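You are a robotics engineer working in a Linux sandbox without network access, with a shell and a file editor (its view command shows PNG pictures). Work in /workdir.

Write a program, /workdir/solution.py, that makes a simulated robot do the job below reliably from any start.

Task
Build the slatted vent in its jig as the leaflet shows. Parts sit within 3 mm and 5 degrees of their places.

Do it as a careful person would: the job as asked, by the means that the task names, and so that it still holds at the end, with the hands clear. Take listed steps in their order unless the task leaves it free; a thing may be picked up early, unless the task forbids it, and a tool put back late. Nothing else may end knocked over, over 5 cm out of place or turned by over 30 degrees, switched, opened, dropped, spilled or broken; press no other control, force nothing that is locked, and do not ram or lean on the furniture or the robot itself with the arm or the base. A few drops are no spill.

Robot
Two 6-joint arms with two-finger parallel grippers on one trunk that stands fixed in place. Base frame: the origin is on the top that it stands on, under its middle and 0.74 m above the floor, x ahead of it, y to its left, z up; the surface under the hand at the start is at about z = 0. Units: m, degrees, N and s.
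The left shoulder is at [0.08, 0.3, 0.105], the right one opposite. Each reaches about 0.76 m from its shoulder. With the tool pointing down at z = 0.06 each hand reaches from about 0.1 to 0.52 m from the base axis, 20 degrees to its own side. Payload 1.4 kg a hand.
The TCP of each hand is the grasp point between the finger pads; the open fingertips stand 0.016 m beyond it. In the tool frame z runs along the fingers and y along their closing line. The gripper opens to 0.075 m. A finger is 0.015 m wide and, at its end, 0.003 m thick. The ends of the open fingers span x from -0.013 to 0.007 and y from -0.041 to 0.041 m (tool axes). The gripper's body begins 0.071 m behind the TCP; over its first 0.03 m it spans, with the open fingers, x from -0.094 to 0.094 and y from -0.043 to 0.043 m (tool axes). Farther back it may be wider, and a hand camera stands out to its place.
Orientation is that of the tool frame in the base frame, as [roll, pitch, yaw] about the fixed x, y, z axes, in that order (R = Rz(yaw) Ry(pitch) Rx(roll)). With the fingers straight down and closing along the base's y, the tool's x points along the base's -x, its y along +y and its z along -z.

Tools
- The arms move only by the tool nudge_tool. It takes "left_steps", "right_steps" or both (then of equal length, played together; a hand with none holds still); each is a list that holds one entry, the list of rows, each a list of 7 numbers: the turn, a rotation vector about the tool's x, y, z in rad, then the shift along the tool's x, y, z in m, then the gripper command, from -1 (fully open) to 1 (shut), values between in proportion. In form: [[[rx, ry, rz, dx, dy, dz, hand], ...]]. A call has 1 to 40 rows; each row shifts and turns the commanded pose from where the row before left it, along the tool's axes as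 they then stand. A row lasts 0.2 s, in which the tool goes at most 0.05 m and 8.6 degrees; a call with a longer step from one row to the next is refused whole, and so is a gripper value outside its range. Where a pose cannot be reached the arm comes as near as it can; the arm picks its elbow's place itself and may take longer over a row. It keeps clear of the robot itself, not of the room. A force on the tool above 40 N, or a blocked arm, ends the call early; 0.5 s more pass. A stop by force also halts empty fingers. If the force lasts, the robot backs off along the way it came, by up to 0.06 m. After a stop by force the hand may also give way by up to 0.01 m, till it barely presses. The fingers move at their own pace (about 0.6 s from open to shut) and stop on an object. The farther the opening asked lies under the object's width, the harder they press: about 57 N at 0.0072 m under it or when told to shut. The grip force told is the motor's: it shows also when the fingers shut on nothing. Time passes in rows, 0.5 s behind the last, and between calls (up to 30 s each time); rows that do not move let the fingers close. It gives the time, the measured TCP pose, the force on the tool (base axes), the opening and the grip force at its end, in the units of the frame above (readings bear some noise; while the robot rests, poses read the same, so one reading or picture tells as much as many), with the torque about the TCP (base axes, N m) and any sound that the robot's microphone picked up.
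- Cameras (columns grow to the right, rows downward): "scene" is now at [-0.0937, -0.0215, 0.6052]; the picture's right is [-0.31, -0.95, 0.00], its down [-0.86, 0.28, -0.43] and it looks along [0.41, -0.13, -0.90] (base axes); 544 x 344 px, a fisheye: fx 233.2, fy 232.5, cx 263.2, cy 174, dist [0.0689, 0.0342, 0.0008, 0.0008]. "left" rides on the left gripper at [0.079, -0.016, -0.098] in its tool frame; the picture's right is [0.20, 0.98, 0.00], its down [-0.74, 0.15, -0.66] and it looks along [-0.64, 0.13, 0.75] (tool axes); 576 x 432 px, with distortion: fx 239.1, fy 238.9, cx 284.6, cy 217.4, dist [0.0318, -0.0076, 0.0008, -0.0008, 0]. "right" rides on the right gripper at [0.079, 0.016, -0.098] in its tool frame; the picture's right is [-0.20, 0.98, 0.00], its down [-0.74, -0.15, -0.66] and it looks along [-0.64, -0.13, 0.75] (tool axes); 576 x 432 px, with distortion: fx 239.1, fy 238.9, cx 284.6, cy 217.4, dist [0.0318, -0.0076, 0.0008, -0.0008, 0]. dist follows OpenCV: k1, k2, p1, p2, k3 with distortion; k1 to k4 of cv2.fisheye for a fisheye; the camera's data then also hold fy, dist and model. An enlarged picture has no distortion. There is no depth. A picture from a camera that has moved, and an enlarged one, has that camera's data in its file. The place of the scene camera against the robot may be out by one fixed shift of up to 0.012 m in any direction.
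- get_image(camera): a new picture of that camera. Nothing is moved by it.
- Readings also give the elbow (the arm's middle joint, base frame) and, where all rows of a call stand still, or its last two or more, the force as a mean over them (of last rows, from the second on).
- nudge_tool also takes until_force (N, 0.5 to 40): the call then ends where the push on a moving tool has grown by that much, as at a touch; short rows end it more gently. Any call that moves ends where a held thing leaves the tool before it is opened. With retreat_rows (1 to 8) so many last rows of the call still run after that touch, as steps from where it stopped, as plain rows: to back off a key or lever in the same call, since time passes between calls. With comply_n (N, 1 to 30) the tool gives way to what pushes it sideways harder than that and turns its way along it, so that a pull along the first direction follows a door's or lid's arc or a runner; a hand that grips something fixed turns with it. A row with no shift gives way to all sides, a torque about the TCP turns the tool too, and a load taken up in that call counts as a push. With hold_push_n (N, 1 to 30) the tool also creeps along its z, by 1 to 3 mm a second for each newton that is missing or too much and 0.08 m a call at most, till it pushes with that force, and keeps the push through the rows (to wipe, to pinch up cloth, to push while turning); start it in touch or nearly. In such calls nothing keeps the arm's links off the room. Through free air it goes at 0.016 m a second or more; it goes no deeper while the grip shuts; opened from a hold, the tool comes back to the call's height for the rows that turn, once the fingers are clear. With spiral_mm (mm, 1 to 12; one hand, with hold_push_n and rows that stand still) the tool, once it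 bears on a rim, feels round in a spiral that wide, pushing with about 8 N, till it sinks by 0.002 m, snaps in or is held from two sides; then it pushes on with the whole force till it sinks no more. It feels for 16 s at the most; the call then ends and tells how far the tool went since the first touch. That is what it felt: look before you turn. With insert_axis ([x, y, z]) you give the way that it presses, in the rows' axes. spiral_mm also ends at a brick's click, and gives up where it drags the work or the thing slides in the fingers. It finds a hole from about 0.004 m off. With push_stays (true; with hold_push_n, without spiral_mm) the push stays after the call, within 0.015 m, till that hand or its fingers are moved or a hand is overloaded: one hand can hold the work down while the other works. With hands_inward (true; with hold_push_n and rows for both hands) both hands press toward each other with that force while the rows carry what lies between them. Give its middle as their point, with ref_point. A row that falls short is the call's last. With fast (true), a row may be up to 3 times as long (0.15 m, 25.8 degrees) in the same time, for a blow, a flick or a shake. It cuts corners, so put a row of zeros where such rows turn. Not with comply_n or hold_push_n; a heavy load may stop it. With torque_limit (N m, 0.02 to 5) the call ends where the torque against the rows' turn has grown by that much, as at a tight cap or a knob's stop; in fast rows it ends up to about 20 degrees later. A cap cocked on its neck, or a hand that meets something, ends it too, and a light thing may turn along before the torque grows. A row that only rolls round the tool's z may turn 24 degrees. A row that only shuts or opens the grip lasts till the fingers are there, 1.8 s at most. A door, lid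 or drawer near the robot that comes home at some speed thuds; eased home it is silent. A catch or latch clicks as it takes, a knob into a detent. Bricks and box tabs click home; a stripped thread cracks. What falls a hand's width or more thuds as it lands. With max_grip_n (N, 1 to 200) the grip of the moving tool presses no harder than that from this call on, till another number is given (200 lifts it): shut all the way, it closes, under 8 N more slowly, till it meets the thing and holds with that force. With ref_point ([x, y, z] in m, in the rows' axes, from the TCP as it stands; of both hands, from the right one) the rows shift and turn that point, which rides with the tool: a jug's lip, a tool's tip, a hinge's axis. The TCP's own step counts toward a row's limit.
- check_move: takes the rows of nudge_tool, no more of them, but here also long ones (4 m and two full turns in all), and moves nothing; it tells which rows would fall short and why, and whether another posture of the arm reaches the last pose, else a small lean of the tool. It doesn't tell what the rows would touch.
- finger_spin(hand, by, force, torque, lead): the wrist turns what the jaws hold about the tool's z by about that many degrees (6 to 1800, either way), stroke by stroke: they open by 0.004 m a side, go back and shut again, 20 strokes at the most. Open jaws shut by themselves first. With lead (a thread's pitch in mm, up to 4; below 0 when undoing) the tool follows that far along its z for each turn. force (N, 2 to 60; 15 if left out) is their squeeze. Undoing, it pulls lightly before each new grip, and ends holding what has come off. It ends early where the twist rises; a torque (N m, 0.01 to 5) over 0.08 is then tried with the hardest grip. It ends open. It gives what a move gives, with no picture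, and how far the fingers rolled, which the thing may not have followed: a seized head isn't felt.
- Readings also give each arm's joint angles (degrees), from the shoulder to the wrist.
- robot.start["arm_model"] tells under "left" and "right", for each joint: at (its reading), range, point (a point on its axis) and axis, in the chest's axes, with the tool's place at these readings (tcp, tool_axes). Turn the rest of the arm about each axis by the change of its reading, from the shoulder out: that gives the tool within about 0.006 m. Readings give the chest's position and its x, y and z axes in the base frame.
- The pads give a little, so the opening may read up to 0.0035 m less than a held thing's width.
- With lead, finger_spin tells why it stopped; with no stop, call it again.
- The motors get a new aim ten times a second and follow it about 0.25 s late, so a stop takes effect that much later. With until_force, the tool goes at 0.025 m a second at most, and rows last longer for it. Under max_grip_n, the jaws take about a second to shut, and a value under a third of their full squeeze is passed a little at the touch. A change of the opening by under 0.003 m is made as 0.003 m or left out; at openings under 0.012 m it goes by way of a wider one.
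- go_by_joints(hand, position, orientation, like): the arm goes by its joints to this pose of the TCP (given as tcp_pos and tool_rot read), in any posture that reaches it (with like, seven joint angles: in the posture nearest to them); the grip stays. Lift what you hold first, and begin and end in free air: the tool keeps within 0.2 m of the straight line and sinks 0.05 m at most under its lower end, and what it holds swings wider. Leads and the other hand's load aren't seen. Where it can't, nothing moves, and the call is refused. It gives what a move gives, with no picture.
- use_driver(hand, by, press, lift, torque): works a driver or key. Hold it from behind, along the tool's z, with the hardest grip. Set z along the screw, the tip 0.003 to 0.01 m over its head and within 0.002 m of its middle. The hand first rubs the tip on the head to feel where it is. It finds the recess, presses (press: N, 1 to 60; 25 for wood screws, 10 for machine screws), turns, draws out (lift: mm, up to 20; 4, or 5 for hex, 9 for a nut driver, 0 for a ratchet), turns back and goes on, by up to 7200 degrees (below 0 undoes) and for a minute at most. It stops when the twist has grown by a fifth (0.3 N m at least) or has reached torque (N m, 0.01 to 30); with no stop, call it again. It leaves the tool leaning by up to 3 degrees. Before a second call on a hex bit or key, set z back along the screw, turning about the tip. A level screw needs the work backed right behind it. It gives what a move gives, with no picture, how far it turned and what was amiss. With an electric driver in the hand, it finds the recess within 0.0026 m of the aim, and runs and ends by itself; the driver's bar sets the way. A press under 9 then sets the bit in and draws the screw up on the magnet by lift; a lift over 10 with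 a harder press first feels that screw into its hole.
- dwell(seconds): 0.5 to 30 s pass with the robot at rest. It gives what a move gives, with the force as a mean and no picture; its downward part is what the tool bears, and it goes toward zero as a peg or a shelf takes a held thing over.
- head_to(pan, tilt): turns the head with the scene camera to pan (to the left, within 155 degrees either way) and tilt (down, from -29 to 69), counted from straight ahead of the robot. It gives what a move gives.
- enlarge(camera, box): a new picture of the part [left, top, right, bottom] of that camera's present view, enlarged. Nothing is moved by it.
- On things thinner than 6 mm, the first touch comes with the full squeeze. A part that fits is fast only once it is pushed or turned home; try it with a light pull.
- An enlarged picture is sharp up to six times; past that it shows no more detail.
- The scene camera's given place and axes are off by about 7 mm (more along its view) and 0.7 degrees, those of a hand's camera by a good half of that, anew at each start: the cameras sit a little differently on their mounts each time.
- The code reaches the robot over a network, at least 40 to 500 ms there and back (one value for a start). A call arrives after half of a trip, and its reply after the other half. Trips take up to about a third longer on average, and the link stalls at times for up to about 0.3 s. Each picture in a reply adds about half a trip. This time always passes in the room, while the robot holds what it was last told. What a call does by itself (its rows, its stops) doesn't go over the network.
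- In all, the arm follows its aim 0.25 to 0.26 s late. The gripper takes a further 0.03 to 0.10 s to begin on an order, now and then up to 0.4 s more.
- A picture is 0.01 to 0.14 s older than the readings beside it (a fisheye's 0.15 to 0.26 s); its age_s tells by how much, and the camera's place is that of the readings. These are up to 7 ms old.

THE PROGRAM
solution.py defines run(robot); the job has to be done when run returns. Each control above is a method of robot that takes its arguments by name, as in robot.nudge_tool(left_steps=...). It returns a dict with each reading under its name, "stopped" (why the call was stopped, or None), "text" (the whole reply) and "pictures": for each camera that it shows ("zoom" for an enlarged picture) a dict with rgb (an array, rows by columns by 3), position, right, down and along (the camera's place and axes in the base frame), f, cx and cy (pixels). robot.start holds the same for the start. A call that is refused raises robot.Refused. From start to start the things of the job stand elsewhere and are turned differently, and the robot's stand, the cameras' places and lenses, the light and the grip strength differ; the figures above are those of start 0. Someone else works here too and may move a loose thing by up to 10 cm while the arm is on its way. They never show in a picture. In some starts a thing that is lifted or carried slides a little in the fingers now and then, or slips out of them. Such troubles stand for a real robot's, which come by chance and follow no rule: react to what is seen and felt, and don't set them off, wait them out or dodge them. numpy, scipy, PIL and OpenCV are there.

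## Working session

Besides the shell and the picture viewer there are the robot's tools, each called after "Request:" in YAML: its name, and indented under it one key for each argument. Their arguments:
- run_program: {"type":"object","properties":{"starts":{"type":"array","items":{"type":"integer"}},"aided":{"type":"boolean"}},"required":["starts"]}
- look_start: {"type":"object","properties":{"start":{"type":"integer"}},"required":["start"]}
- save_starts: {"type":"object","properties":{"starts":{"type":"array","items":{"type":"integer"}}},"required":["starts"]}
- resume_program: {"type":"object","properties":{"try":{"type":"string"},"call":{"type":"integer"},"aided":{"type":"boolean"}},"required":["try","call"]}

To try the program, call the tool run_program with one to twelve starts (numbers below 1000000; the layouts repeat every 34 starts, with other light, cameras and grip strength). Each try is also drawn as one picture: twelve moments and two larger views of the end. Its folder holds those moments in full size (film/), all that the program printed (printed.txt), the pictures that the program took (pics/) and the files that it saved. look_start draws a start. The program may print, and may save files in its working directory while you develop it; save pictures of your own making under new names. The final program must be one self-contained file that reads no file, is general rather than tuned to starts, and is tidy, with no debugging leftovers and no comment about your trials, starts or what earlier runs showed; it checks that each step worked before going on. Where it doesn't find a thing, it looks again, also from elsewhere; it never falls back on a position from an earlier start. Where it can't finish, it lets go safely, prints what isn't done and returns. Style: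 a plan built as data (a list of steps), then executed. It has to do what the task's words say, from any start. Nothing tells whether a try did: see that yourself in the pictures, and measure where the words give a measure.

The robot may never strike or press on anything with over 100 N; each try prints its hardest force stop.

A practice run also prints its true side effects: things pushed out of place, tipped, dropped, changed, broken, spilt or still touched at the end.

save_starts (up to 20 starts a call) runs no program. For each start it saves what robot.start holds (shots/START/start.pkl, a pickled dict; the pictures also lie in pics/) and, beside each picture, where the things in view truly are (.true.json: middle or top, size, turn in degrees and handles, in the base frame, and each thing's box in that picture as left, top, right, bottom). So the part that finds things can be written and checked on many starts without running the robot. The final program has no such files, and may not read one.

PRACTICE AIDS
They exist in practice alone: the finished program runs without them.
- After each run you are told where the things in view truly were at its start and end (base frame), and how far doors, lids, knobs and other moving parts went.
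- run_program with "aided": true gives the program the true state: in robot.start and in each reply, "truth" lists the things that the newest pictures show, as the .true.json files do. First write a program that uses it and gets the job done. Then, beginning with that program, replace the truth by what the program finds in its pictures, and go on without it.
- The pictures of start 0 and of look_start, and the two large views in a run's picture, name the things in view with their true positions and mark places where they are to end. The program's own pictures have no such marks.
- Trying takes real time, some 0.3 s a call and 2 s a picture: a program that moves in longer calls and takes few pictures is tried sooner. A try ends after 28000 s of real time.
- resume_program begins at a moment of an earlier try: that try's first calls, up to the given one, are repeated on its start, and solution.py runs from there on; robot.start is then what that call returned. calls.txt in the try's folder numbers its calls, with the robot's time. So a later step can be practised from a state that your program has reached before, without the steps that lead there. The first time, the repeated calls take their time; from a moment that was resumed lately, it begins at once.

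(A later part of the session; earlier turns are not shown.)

```bash
cd /workdir && ls -la src && wc -l src/*.py && cat src/a_geom.py src/b_parts.py
```

```text
total 100
drwxr-xr-x 3 agent agent  4096 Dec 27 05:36 .
drwxr-xr-x 7 agent agent  4096 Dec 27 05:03 ..
drwxr-xr-x 2 agent agent  4096 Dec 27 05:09 __pycache__
-rw-r--r-- 1 agent agent  6910 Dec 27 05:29 a_geom.py
-rw-r--r-- 1 agent agent  6295 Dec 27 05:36 b_parts.py
-rw-r--r-- 1 agent agent   282 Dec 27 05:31 build.py
-rw-r--r-- 1 agent agent 14238 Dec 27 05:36 c_see.py
-rw-r--r-- 1 agent agent  2728 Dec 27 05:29 d_kin.py
-rw-r--r-- 1 agent agent  1683 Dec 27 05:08 dev.py
-rw-r--r-- 1 agent agent  7948 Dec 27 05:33 e_arm.py
-rw-r--r-- 1 agent agent 10356 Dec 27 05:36 f_find.py
-rw-r--r-- 1 agent agent   924 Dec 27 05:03 kin0.py
-rw-r--r-- 1 agent agent   714 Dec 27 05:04 mont.py
-rw-r--r-- 1 agent agent   364 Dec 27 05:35 truth.py
-rw-r--r-- 1 agent agent   862 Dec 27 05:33 x8.py
-rw-r--r-- 1 agent agent  2657 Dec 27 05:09 xl2.py
-rw-r--r-- 1 agent agent  2545 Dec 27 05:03 xlib.py
  183 src/a_geom.py
  122 src/b_parts.py
    6 src/build.py
  292 src/c_see.py
   61 src/d_kin.py
   29 src/dev.py
  160 src/e_arm.py
  178 src/f_find.py
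   21 src/kin0.py
   14 src/mont.py
    7 src/truth.py
   16 src/x8.py
   45 src/xl2.py
   44 src/xlib.py
 1178 total
"""Builds the slatted vent in its jig: jambs, end boards, slats, dowels, long and short facings.

Everything on the bench is a polyhedral model whose pose is fitted to edges in the pictures.
The same fits tell where the hands truly are, so each part is steered by sight to its seat.
"""
import itertools
from collections import namedtuple

import cv2
import numpy as np
from scipy.spatial import ConvexHull
from scipy.spatial.transform import Rotation

MM = 1e-3
DEG = np.pi / 180
HANDS = ("left", "right")


# ---------------------------------------------------------------- poses

def pose(position=(0, 0, 0), rotation=None):
    T = np.eye(4)
    T[:3, 3] = position
    if rotation is not None:
        T[:3, :3] = rotation
    return T


def turn(vector):
    return cv2.Rodrigues(np.array(vector, float))[0]


def turn_of(R):
    return Rotation.from_matrix(R[:3, :3]).as_rotvec()


def rot(axis, degrees):
    """A turn about the x, y or z axis, as a pose."""
    return pose(rotation=turn(np.eye(3)["xyz".index(axis)] * degrees * DEG))


def inv(T):
    return pose(-T[:3, :3].T @ T[:3, 3], T[:3, :3].T)


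def apply(T, points):
    return np.asarray(points) @ T[:3, :3].T + T[:3, 3]


def step_pose(six):
    """The pose of a step given as shift and rotation vector."""
    return pose(six[:3], turn(six[3:]))


def step_between(A, B):
    """The step from A to B, in A's axes."""
    D = inv(A) @ B
    return np.r_[D[:3, 3], turn_of(D)]


def apart(A, B):
    """Distance and angle between two poses."""
    step = step_between(A, B)
    return np.linalg.norm(step[:3]), np.linalg.norm(step[3:])


def blend(A, B, share):
    return A @ step_pose(step_between(A, B) * share)


def shifted(T, offset):
    return pose(offset) @ T


def unit(vectors):
    vectors = np.asarray(vectors, float)
    return vectors / (np.linalg.norm(vectors, axis=-1, keepdims=True) + 1e-12)


def spread(mm, degrees):
    """Covariance of a pose from standard deviations (one each, or one for every axis)."""
    return np.diag(np.r_[np.ones(3) * mm * MM, np.ones(3) * degrees * DEG] ** 2 + 1e-14)


# ---------------------------------------------------------------- shapes

def box(xs, ys, zs):
    return np.array(list(itertools.product(xs, ys, zs)), float)


def prism(outline, axis, span):
    """An outline in the other two axes, drawn out along the given one."""
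    return np.array([np.insert(np.array(p, float), axis, s) for p in outline for s in span])


def rod(radius, span):
    angles = np.arange(16) * np.pi / 8
    return prism(radius * np.c_[np.cos(angles), np.sin(angles)], 2, span)


class Convex:
    """A convex solid: its corners, its face planes and its edges."""

    def __init__(self, corners):
        hull = ConvexHull(corners)
        self.corners = corners[hull.vertices]
        _, first, face = np.unique(hull.equations.round(6) + 0.0, axis=0,
                                   return_index=True, return_inverse=True)
        self.planes = hull.equations[first]
        face = face.ravel()
        self.edges = []
        for i, neighbours in enumerate(hull.neighbors):
            for k, j in enumerate(neighbours):
                if i < j and face[i] != face[j]:
                    a, b = corners[np.delete(hull.simplices[i], k)]
                    self.edges.append((a, b, hull.equations[i, :3], hull.equations[j, :3]))


class Shape:
    """A union of convex solids (given in mm), with sample points along its true edges."""

    def __init__(self, solids, colour, holes=(), pitch=4.0):
        self.solids = [Convex(np.array(s, float) * MM) for s in solids]
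        self.colour = colour
        self.corners = np.vstack([s.corners for s in self.solids])
        self.low, self.high = self.corners.min(0), self.corners.max(0)
        self.planes = np.vstack([s.planes for s in self.solids])
        self.first_plane = np.cumsum([0] + [len(s.planes) for s in self.solids[:-1]])
        rows = np.vstack([self._sample_edge(*edge, pitch * MM)
                          for solid in self.solids for edge in solid.edges])
        rows = self._true_edges(rows)
        self.is_rim = np.r_[np.zeros(len(rows), bool), np.ones(12 * len(holes), bool)]
        rows = np.vstack([rows] + [self._sample_rim(*hole) for hole in holes])
        self.points, self.reach, self.side_a, self.side_b = np.split(rows, 4, axis=1)
        self.is_smooth = (self.side_a * self.side_b).sum(1) > np.cos(33 * DEG)

    @staticmethod
    def _sample_edge(a, b, side_a, side_b, pitch):
        length = np.linalg.norm(b - a)
        if length < 0.9 * MM:
            return np.zeros((0, 12))
        count = int(np.ceil(length / (pitch * (1 + length / 0.3))))
        points = a + np.outer((np.arange(count) + 0.5) / count, b - a)
        return np.c_[points, np.tile(np.r_[(b - a) / count / 2, side_a, side_b], (count, 1))]

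    @staticmethod
    def _sample_rim(centre, radius, up):
        angles = np.arange(12) * 30 * DEG
        out = np.c_[np.cos(angles), np.sin(angles), np.zeros(12)]
        return np.c_[(np.array(centre) + out * radius) * MM, np.cross([0, 0, 1], out) * 0.6 * MM,
                     np.tile([0, 0, up], (12, 1)), -out]

    def _true_edges(self, rows):
        """Drops the samples on seams and in hollow corners, where solids meet."""
        if len(self.solids) == 1:
            return rows
        angles = (np.arange(16) + 0.5) * np.pi / 8
        u = rows[:, 6:9]
        v = np.cross(unit(rows[:, 3:6]), u)
        ring = rows[:, None, :3] + 0.05 * MM * (np.cos(angles)[:, None] * u[:, None]
                                                + np.sin(angles)[:, None] * v[:, None])
        filled = (self.depth(ring.reshape(-1, 3)) < 0).reshape(-1, 16).sum(1)
        return rows[filled < 8]

    def depth(self, points):
        """About the distance of points from the shape; negative inside."""
        heights = points @ self.planes[:, :3].T + self.planes[:, 3]
        return np.maximum.reduceat(heights, self.first_plane, axis=1).min(1)

    def cast(self, origin, rays):
        """How many ray lengths from the origin each ray first meets the shape (inf if never)."""
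        found = np.full(len(rays), np.inf)
        with np.errstate(divide="ignore", invalid="ignore"):
            t1, t2 = (self.low - origin) / rays, (self.high - origin) / rays
            leave = np.maximum(t1, t2).min(1)
            near = np.flatnonzero((np.minimum(t1, t2).max(1) <= leave) & (leave > 0))
            if len(near):
                slope = rays[near] @ self.planes[:, :3].T + 1e-15
                t = -(self.planes[:, :3] @ origin + self.planes[:, 3]) / slope
                enter = np.maximum.reduceat(np.where(slope < 0, t, -np.inf), self.first_plane, axis=1)
                leave = np.minimum.reduceat(np.where(slope > 0, t, np.inf), self.first_plane, axis=1)
                found[near] = np.where((enter < leave) & (enter > 0), enter, np.inf).min(1)
        return found


# ---------------------------------------------------------------- the kit, in mm

# Mean and spread of each material's colour against the bench: red over blue, green, brightness (all logs).
COLOURS = {"bench": ((0, 0, -0.1), (0.09, 0.04, 0.5)),
           "jig": ((0.48, -0.065, -0.25), (0.06, 0.025, 0.4)),
           "holder": ((0.63, 0.01, -0.05), (0.08, 0.028, 0.4)),
           "pine": ((0.72, 0.07, 0.2), (0.13, 0.028, 0.45)),
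           "cedar": ((1.12, -0.12, -0.5), (0.16, 0.05, 0.6)),
           "green": ((0.27, 0.3, 0), (0.1, 0.08, 0.6)),
           "paper": ((0.35, -0.01, 0.55), (0.05, 0.025, 0.25)),
           "robot": ((0.31, -0.01, -0.6), (0.07, 0.03, 0.4))}

JIG_TOP, GROOVE_FLOOR, FRAME_TOP = 18.0, 12.0, 58.0
JAMB_X, BOARD_Y, DOWEL_Y = 69.2, 122.2, 136.6
SLAT_MOUTHS = 65.7 - 34.0 * np.arange(6)
SLAT_SLIDE = 52.0
DOWEL_SLIDE = 26.0


def both(half):
    return -half, half


def jig_shape():
    top = (GROOVE_FLOOR, JIG_TOP)
    solids = [box(both(98.1), both(165.3), (0, GROOVE_FLOOR)), box(both(59.6), both(115.4), top)]
    for s in (-1, 1):
        solids += [box((s * 78.75, s * 98.1), both(165.3), top), box(both(78.75), (s * 145.9, s * 165.3), top),
                   box(both(59.6), (s * 129.0, s * 145.9), top)]
    return Shape(solids, "jig")


def jamb_shape(side):
    """A jamb with its housings on the given side: two upright ones and six stopped ones at 45 degrees."""
    face, inner, outer, gap = (3 * side, 9 * side), 115.75, 128.6, 6.65 / np.sqrt(2)
    drop = SLAT_SLIDE / np.sqrt(2)
    low = 23 - drop - gap / 2
    solids = [box(both(145), (-9 * side, 3 * side), both(23)), box(both(inner), face, (-23, low)),
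              box((-145, -outer), face, both(23)), box((outer, 145), face, both(23))]
    left = [(-inner, low), (-inner, 23)]
    for mouth in -SLAT_MOUTHS:
        foot, stop = (mouth - gap - 23 + low, low), (mouth - drop + gap / 2, low)
        solids += [prism(left + [(mouth - gap, 23), foot], 1, face),
                   prism([foot, stop, (stop[0] - gap, low + gap)], 1, face)]
        left = [stop, (mouth + gap, 23)]
    solids.append(prism(left + [(inner, 23), (inner, low)], 1, face))
    return Shape(solids, "pine", [((x, 0, 23), 4.28, 1) for x in both(DOWEL_Y)], pitch=3)


def board_shape(half, ease, taper, colour):
    """A board whose top and bottom edges are eased all round."""
    x, y, z = half
    return Shape([np.vstack([box(both(x), both(y), both(z - taper)),
                             box(both(x - ease), both(y - ease), both(z))])], colour, pitch=3)


def dowel_shape():
    return Shape([np.vstack([rod(4.04, both(17.2)), rod(2.9, both(19))])], "pine", pitch=2)


def facing_shape(half, hole, lap, side):
    """A facing whose ends are halved; they keep the half on the given side."""
    return Shape([box(both(half), both(18), (0, 6 * side)), box(both(lap), both(18), (0, -6 * side))],
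                 "green", [((x, 0, max(0, 6 * side)), 4.66, 1) for x in both(hole)])


Kind = namedtuple("Kind", "name shape count twins grip_depth grip_offsets")
HALF_TURNS = [pose(), rot("z", 180)]
BOX_TURNS = HALF_TURNS + [rot("x", 180), rot("y", 180)]
ROD_TURNS = [rot("z", a) @ rot("x", b) for b in (0, 180) for a in range(0, 360, 15)]
NEAR_JAMB = Kind("near jamb", jamb_shape(1), 1, [pose()], 24, (0, 20, -20, 40, -40, 65, -65))
FAR_JAMB = NEAR_JAMB._replace(name="far jamb", shape=jamb_shape(-1))
BOARD = Kind("end board", board_shape((65.55, 6, 23), 1.0, 1.6, "pine"), 2, BOX_TURNS, 20, (0, 15, -15, 35, -35))
SLAT = Kind("slat", board_shape((65.35, 3, 24), 1.1, 2.2, "cedar"), 6, BOX_TURNS, 12, (0, 15, -15))
DOWEL = Kind("dowel", dowel_shape(), 4, ROD_TURNS, 11, (0,))
LONG_FACING = Kind("long facing", facing_shape(154.5, DOWEL_Y, 118, -1), 2, HALF_TURNS, 8.5,
                   (0, 20, -20, 40, -40, 65, -65))
SHORT_FACING = Kind("short facing", facing_shape(87.2, JAMB_X, 50.7, 1), 2, HALF_TURNS, 8.5, (0, 15, -15, 35, -35))
KIT = [NEAR_JAMB, FAR_JAMB, BOARD, SLAT, DOWEL, LONG_FACING, SHORT_FACING]

JIG = jig_shape()
Holder = namedtuple("Holder", "name shape kind places")
RACK = Holder("slat rack", Shape([box(both(76), both(113.8), (0, 15.7))], "holder"), SLAT,
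              [pose((0, (95 - 38 * k) * MM, 28 * MM)) for k in range(6)])
BLOCK = Holder("dowel block", Shape([box(both(18.1), both(76.3), (0, 14))], "holder"), DOWEL,
               [pose((0, (57 - 38 * k) * MM, 22 * MM)) for k in range(4)])

# The bench's two shelves, from the jig; and the leaflet, from the middle of its foot.
SHELVES = [Shape([box((281, 530), side * np.array(ys), zs)], "pine", pitch=200) for side in (-1, 1)
           for ys, zs in (((248, 657), (115, 132)), ((248, 266), (0, 115)), ((441, 459), (0, 115)), ((637, 657), (0, 115)))]
LEAFLET = Shape([box((0, 60), both(230), (-30, 340))], "paper", pitch=200)
LEAFLET_LEAN = 23


# ---------------------------------------------------------------- the robot's own shapes, in mm

FINGERTIP = np.array([1, 0, 16]) * MM
FULL_OPENING = 0.075


def finger_shape(side, near_rail):
    """A finger with its pad at y = 0; its carriage rides on the rail near the camera or on the other."""
    tip, knee = box((-4.9, 6.6), (0, 2.8), [16]), box((-29.5, 7.8), (0.8, 7.2), [-13])
    shoulder = box((-71.5, 7.2), (4.4, 24.4), [-52.7])
    solids = [np.vstack([tip, knee]), np.vstack([knee, shoulder]), box((-93, 7.2), (4.4, 24.4), (-62, -52.7)),
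              box((-27.6, 7.2) if near_rail else (-93, -44.5), (-33.5, 24.4), (-67.7, -62))]
    return Shape([solid * [1, side, 1] for solid in solids], "robot", pitch=3)


FINGERS = {hand: [finger_shape(side, (side > 0) == (hand == "left")) for side in (-1, 1)] for hand in HANDS}
PALM = Shape([box((-96, 4), both(44), (-86, -69)), rod(34, (-190, -86)) + [-44, 0, 0],
              box((-95, -70), both(16), (-112, -86))], "robot", pitch=12)
HAND_CAMERA = Shape([box((80, 112), both(16), (-130, -99)),
                     np.vstack([box([85], both(6), (-116, -104)), box([-20], both(16), (-135, -120))])],
                    "robot", pitch=12)
LINK_SHAPES = [Shape([solid], "robot", pitch=30) for solid in (
    box(both(60), both(60), (-105, 40)),
    box(both(45), both(50), (-40, 305)),
    np.vstack([box((-85, 40), both(45), (-40, 60)), box((-100, -20), both(45), (270, 280))]),
    box(both(70), both(42), (-35, 110)))]
```

```bash
cd /workdir && cat src/c_see.py src/d_kin.py
```

```text
# ---------------------------------------------------------------- seeing

class Frame:
    """A pose in a parent frame, with the covariance of what is known about it."""

    def __init__(self, T, parent=None, cov=None):
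        self.T, self.parent = T, parent
        self.cov = spread(0, 0) if cov is None else cov

    @property
    def world(self):
        return self.T if self.parent is None else self.parent.world @ self.T

    def chain(self):
        return [self] + (self.parent.chain() if self.parent else [])


class Body(Frame):
    """A shape at a frame. One that is not exact only hides what lies behind it."""

    def __init__(self, name, shape, T, parent=None, cov=None, exact=True):
        super().__init__(T, parent, cov)
        self.name, self.shape, self.exact = name, shape, exact

    def corners(self):
        return apply(self.world, self.shape.corners)


class Part(Body):
    """A part of the kit."""

    def __init__(self, kind, T, parent=None, cov=None):
        super().__init__(kind.name, kind.shape, T, parent, cov)
        self.kind = kind

    def attach(self, parent, cov):
        """Makes the part ride on another frame (None: on the bench), where it now is."""
        self.T = self.world if parent is None else inv(parent.world) @ self.world
        self.parent, self.cov = parent, cov


class View:
    """A picture and the frame of the camera that took it (x right, y down, z ahead)."""

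    def __init__(self, picture, camera):
        self.camera = camera
        self.rgb = cv2.GaussianBlur(picture["rgb"].astype(np.float32), (0, 0), 0.7)
        self.size = np.array(self.rgb.shape[1::-1])
        self.lens = {key: value for key, value in picture.items() if key != "rgb"}

    def pixels_of(self, points):
        return project(self.lens, apply(inv(self.camera.world), points))

    def inside(self, pixels, margin=0):
        return ((pixels >= margin) & (pixels <= self.size - 1 - margin)).all(-1)


def camera_pose(picture):
    """The pose that the robot gives for a picture's camera."""
    axes = np.c_[picture["right"], picture["down"], picture["along"]]
    return pose(picture["position"], Rotation.from_matrix(axes).as_matrix())


def project(lens, points):
    """Pixels of points given in the camera's axes."""
    xy = points[..., :2] / np.maximum(points[..., 2:], 1e-3)
    r2 = np.minimum((xy ** 2).sum(-1, keepdims=True), 1e4) + 1e-12
    if lens.get("model") == "fisheye":
        angle = np.arctan(np.sqrt(r2))
        xy = xy * angle * np.polyval(np.r_[lens["dist"][::-1], 1], angle ** 2) / np.sqrt(r2)
    elif lens.get("model") == "radial":
        k1, k2, p1, p2, k3 = lens["dist"]
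        r2 = np.minimum(r2, 3.0)
        x, y = xy[..., :1], xy[..., 1:]
        xy = xy * (1 + r2 * (k1 + r2 * (k2 + r2 * k3))) + np.concatenate(
            [2 * p1 * x * y + p2 * (r2 + 2 * x * x), p1 * (r2 + 2 * y * y) + 2 * p2 * x * y], -1)
    return xy * [lens["f"], lens.get("fy", lens["f"])] + [lens["cx"], lens["cy"]] + PIXEL_SHIFT


PIXEL_SHIFT = -0.5


def sample(image, pixels):
    """The image's values at any array of pixel positions."""
    flat = pixels.reshape(-1, 2).astype(np.float32)
    padded = np.r_[flat, np.zeros((-len(flat) % 256, 2), np.float32)].reshape(-1, 256, 2)
    values = cv2.remap(image, padded, None, cv2.INTER_LINEAR, borderMode=cv2.BORDER_REPLICATE)
    return values.reshape(-1, *image.shape[2:])[:len(flat)].reshape(*pixels.shape[:-1], *image.shape[2:])


def chroma(rgb):
    """Colour without brightness: red against blue, and green against both."""
    r, g, b = np.moveaxis(np.log(np.asarray(rgb, np.float32) + 12), -1, 0)
    return np.stack([r - b, 1.5 * (g - (r + b) / 2)], -1)


def first_hits(bodies, origin, rays):
    """For each ray the distance (in ray lengths) to the first body met, and that body's index."""
    nearest, which = np.full(len(rays), np.inf), np.full(len(rays), -1)
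    for index, body in enumerate(bodies):
        back = inv(body.world)
        found = body.shape.cast(apply(back, origin), rays @ back[:3, :3].T)
        closer = found < nearest
        nearest[closer], which[closer] = found[closer], index
    return nearest, which


class Edges:
    """The edge samples of one body that one view should show, and the edges found near them."""

    def __init__(self, view, body, bodies, reach):
        self.view, self.body, self.reach = view, body, reach
        shape, T, C = body.shape, body.world, view.camera.world
        to_camera = inv(C) @ T
        eye = apply(inv(T), C[:3, 3])
        sight = unit(eye - shape.points)
        facing_a, facing_b = (sight * shape.side_a).sum(1), (sight * shape.side_b).sum(1)
        outline = (facing_a > 0) != (facing_b > 0)
        keep = np.where(shape.is_rim, facing_a > 0.3, outline | (~shape.is_smooth & (facing_a > 0.1) & (facing_b > 0.1)))
        local = apply(to_camera, shape.points)
        pixels = project(view.lens, local)
        keep &= (local[:, 2] > 0.03) & (np.abs(local[:, :2]).max(1) < 2 * local[:, 2]) & view.inside(pixels, 4)
        along = project(view.lens, apply(to_camera, shape.points + shape.reach)) - pixels
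        index = np.flatnonzero(keep & (np.linalg.norm(along, axis=1) > 0.25))
        rays = apply(T, shape.points[index]) - C[:3, 3]
        distance = np.linalg.norm(rays, axis=1)
        clear = first_hits(bodies, C[:3, 3], rays)[0] > 1 - 0.6 * MM / distance
        index, rays, distance = index[clear], rays[clear], distance[clear]

        normal = unit(along[index]) @ [[0, 1], [-1, 0]]
        aside = unit(np.cross(rays, shape.reach[index] @ T[:3, :3].T)) * (2.5 * distance / view.lens["f"])[:, None]
        towards = project(view.lens, (rays + aside) @ C[:3, :3]) - pixels[index]
        aside *= np.sign((towards * normal).sum(1))[:, None]
        behind, ahead = (first_hits(bodies, C[:3, 3], rays + s * aside)[1] for s in (-1, 1))
        exact = np.array([b.exact for b in bodies] + [True])
        colours = np.array([COLOURS[b.shape.colour][0][:2] for b in bodies] + [(0, 0)])
        dark = np.array([b.shape.colour == "robot" for b in bodies] + [False], int)
        usable = exact[behind] & exact[ahead]
        index, behind, ahead = index[usable], behind[usable], ahead[usable]
        self.count = len(index)
        self.points, self.pixels, self.normal = shape.points[index], pixels[index], normal[usable]
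        self.is_outline = behind != ahead
        if self.count:
            inward = (project(view.lens, apply(to_camera, self.points + MM * shape.side_b[index])) - self.pixels)
            darker = np.sign((inward * self.normal).sum(1)) * shape.is_rim[index] + dark[ahead] - dark[behind]
            self._search(along[index], colours[ahead] - colours[behind], darker)

    def _search(self, along, contrast, darker):
        """Finds the likely edges across each sample: their offsets and their weights."""
        length = np.linalg.norm(along, axis=1, keepdims=True)
        taps = np.linspace(-1, 1, 5)[:, None, None] * (along * np.minimum(1, 7 / length))
        offsets = np.arange(-self.reach - 3, self.reach + 4)
        across = self.pixels[:, None] + offsets[:, None] * self.normal[:, None]
        profile = sample(self.view.rgb, across + taps[:, :, None]).mean(0)
        slope = np.linalg.norm(profile[:, 2:] - profile[:, :-2], axis=2)
        before, here, after = slope[:, 1:-3], slope[:, 2:-2], slope[:, 3:-1]
        strength = here / (profile[:, 3:-3].mean(2) + 40)
        weight = strength ** 2 / (strength ** 2 + 0.12 ** 2)
        weight *= (here >= before) & (here > after) & self.view.inside(across[:, 3:-3], 1)

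        tint = chroma(profile)
        change = (tint[:, 6:] + tint[:, 5:-1] - tint[:, 1:-5] - tint[:, :-6]) / 2
        size = np.linalg.norm(contrast, axis=1)[:, None]
        agrees = np.einsum("nkc,nc->nk", change, contrast) / (size ** 2 + 1e-9)
        by_colour = np.where(size > 0.33, np.clip(agrees / 0.5, 0.03, 1),
                             0.7 / (1 + (np.linalg.norm(change, axis=2) / 0.35) ** 4))
        by_shade = (profile[:, 5:-1] - profile[:, 1:-5]).sum(2) * darker[:, None] < 0
        weight *= np.where(darker[:, None] != 0, by_shade, by_colour)

        exact = offsets[3:-3] + 0.5 * (before - after) / np.minimum(before - 2 * here + after, -1e-6)
        best = np.argsort(-weight, axis=1)[:, :2 + self.reach // 4]
        self.weights = np.take_along_axis(weight, best, 1)
        self.offsets = np.clip(np.take_along_axis(exact, best, 1), -self.reach - 1, self.reach + 1)

    def linearise(self, frames):
        """How far each sample has moved across its edge, and how that changes with the frames."""
        C = self.view.camera.world
        points = apply(self.body.world, self.points)
        local = apply(inv(C), points)
        probes = project(self.view.lens, local + np.r_[np.zeros((1, 3)), np.eye(3) * 1e-5][:, None])
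        moved = ((probes - self.pixels) * self.normal).sum(2)
        gradient = (moved[1:] - moved[0]).T / 1e-5 @ C[:3, :3].T
        jacobian = np.zeros((self.count, 6 * len(frames)))
        for k, frame in enumerate(frames):
            sign = (frame in self.body.chain()) - (frame in self.view.camera.chain())
            if sign:
                F = frame.world
                jacobian[:, 6 * k:6 * k + 3] = sign * gradient @ F[:3, :3]
                jacobian[:, 6 * k + 3:6 * k + 6] = sign * np.cross(points - F[:3, 3], gradient) @ F[:3, :3]
        return moved[0], jacobian

    def support(self, width=1.5):
        """For each sample, how well an edge in the picture bears it out (0 to 1)."""
        moved = self.linearise([])[0]
        return (self.weights * np.exp(-0.5 * ((self.offsets - moved[:, None]) / width) ** 2)).max(1)


class Fit:
    """Moves the given frames till the edges of the watched bodies lie on edges in the views."""

    PIXEL_NOISE = 1.5
    CLUTTER = 0.08

    def __init__(self, views, watched, bodies, frames):
        self.views, self.watched, self.bodies, self.frames = views, watched, bodies, frames
        self.prior = [frame.T.copy() for frame in frames]
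        self.prior_cov = np.zeros((6 * len(frames),) * 2)
        for k, frame in enumerate(frames):
            self.prior_cov[6 * k:6 * k + 6, 6 * k:6 * k + 6] = frame.cov
        self.cov = self.prior_cov
        self.edges = []

    def run(self, reaches=(12, 5), search=False):
        for stage, reach in enumerate(reaches):
            found = [Edges(view, body, self.bodies, reach) for view in self.views for body in self.watched]
            self.edges = [e for e in found if e.count]
            if not self.edges or not self.frames:
                break
            widths = np.geomspace(max(reach / 2.5, 1.2), 1.0, 7)
            if search and stage == 0:
                self._search(reach)
                widths = np.geomspace(3.0, 1.2, 4)
            for width in widths:
                self._improve(width)
        return self

    def _stack(self):
        moved, jacobian = zip(*[e.linearise(self.frames) for e in self.edges])
        return (np.concatenate(moved), np.vstack(jacobian),
                np.vstack([e.offsets for e in self.edges]), np.vstack([e.weights for e in self.edges]))

    def _move(self, step):
        for k, frame in enumerate(self.frames):
            frame.T = frame.T @ step_pose(step[6 * k:6 * k + 6])

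    def _improve(self, width):
        moved, jacobian, offsets, weights = self._stack()
        gaps = offsets - moved[:, None]
        odds = weights * np.exp(-0.5 * (gaps / width) ** 2)
        share = odds / (odds.sum(1, keepdims=True) + self.CLUTTER) / max(width, self.PIXEL_NOISE) ** 2
        prior = np.linalg.inv(self.prior_cov)
        back = np.concatenate([step_between(f.T, T) for f, T in zip(self.frames, self.prior)])
        self.cov = np.linalg.inv(prior + jacobian.T @ (jacobian * share.sum(1)[:, None]))
        self._move(self.cov @ (prior @ back + jacobian.T @ (share * gaps).sum(1)))

    def _search(self, reach, tries=600):
        """A wide random search, so that the fit does not settle on a neighbouring edge."""
        _, jacobian, offsets, weights = self._stack()
        some = np.linspace(0, len(offsets) - 1, min(len(offsets), 500)).astype(int)
        root = np.linalg.cholesky(self.prior_cov)
        effect, offsets, weights = jacobian[some] @ root, offsets[some], weights[some]
        grid = np.arange(-reach - 6, reach + 7)
        random = np.random.default_rng(0)
        steps = random.normal(size=(4 * tries, len(root)))
        steps[0] = 0
        scales, axes = np.linalg.eigh(effect.T @ effect / len(some))
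        for width in np.geomspace(max(reach / 5, 2.5), 1.5, 6):
            table = (weights[:, :, None] * np.exp(-0.5 * ((offsets[:, :, None] - grid) / width) ** 2)).max(1)
            cells = np.clip(np.rint(steps @ effect.T).astype(int) - grid[0], 0, len(grid) - 1)
            score = table[np.arange(len(some)), cells].sum(1) - 0.5 * (steps ** 2).sum(1)
            best = steps[np.argsort(-score)[:tries // 20]]
            scatter = np.minimum(0.5, 0.5 * width / np.sqrt(np.maximum(scales, 1e-9)))
            steps = np.repeat(best, 20, axis=0) + random.normal(size=(tries, len(root))) * scatter @ axes.T
            steps[::20] = best
        self._move(root @ best[0])

    def support(self, body=None, view=None):
        """The mean support of a body's (or all) edges, and the number of samples behind it."""
        values = [e.support() for e in self.edges if body in (None, e.body) and view in (None, e.view)]
        values = np.concatenate(values) if values else np.zeros(0)
        return (float(values.mean()) if len(values) else 0.0), len(values)

    def evidence(self, body=None):
        """The support that the edges have beyond what stray edges would give them."""
        support, count = self.support(body)
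        return (support - 0.3) * count

    def cov_of(self, frame):
        k = 6 * self.frames.index(frame)
        return self.cov[k:k + 6, k:k + 6]

    def keep(self):
        """Stores the narrowed covariances in the frames."""
        for frame in self.frames:
            frame.cov = self.cov_of(frame).copy()
        return self

    def undo(self):
        for frame, T in zip(self.frames, self.prior):
            frame.T = T.copy()


# ---------------------------------------------------------------- the arm's geometry

ARM_BASE = {"left": np.array([0.06, 0.3, 0.105]), "right": np.array([0.06, -0.3, 0.105])}
LINKS = np.array([[0, 0, 0], [0.02, 0, 0], [0, 0, 0.264], [-0.06, 0, 0.245], [0, 0, 0.074], [0, 0, 0]])
ELBOW_KINK = np.arctan2(LINKS[3, 0], LINKS[3, 2])
JOINT_AXES = np.eye(3)[[2, 1, 1, 1, 0, 2]]
WRIST_TO_TCP = np.array([0.044, 0, 0.1663])
JOINT_LOW = np.array([-148, -88, 2, -88, -88, -118]) * DEG
JOINT_HIGH = np.array([148, 118, 175, 88, 88, 118]) * DEG


def link_poses(hand, joints):
    """The frames of the six links and of the tool."""
    T, frames = pose(ARM_BASE[hand]), []
    for link, axis, angle in zip(LINKS, JOINT_AXES, joints):
        T = T @ pose(link, turn(axis * angle))
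        frames.append(T)
    return frames + [T @ pose(WRIST_TO_TCP)]


def tool_pose(hand, joints):
    return link_poses(hand, joints)[-1]


def jacobian_of(hand, joints):
    """The tool's step, in its own axes, for a turn of each joint."""
    *links, tool = link_poses(hand, joints)
    axes = np.array([link[:3, :3] @ axis for link, axis in zip(links, JOINT_AXES)])
    levers = tool[:3, 3] - np.array([link[:3, 3] for link in links])
    return np.c_[np.cross(axes, levers) @ tool[:3, :3], axes @ tool[:3, :3]].T


def room_of(joints):
    """How far the joints are from their nearest limit (rad); a nearly straight elbow counts as one."""
    bend = joints[2] + ELBOW_KINK
    return min((joints - JOINT_LOW).min(), (JOINT_HIGH - joints).min(), (bend - 20 * DEG) / 3)


def solve_joints(hand, T):
    """The elbow-up joint angles for a tool pose; out of reach, the elbow is straight."""
    wrist = T[:3, 3] - T[:3, :3] @ WRIST_TO_TCP - ARM_BASE[hand]
    swing = np.arctan2(wrist[1], wrist[0])
    R = turn((0, 0, -swing)) @ T[:3, :3]
    pitch = np.arctan2(R[0, 2], R[2, 2]) % (2 * np.pi)
    side = -np.arcsin(np.clip(R[1, 2], -1, 1))
    roll = np.arctan2(R[1, 0], R[1, 1])
    out = np.hypot(*wrist[:2]) - LINKS[1, 0] - LINKS[4, 2] * np.sin(pitch)
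    up = wrist[2] - LINKS[4, 2] * np.cos(pitch)
    upper, fore = LINKS[2, 2], np.linalg.norm(LINKS[3])
    cosine = (out ** 2 + up ** 2 - upper ** 2 - fore ** 2) / (2 * upper * fore)
    bend = np.arccos(np.clip(cosine, -1, 1))
    shoulder = np.arctan2(out, up) - np.arctan2(fore * np.sin(bend), upper + fore * np.cos(bend))
    elbow = bend - ELBOW_KINK
    return np.array([swing, shoulder, elbow, pitch - shoulder - elbow, side, roll])


def pointing_down(position, heading, lean=0.0, side=0.0):
    """A tool pose: the camera looks along the heading, and the fingers lean ahead and aside (degrees)."""
    return pose(position) @ rot("z", heading) @ rot("x", side) @ rot("y", 180 - lean)
```

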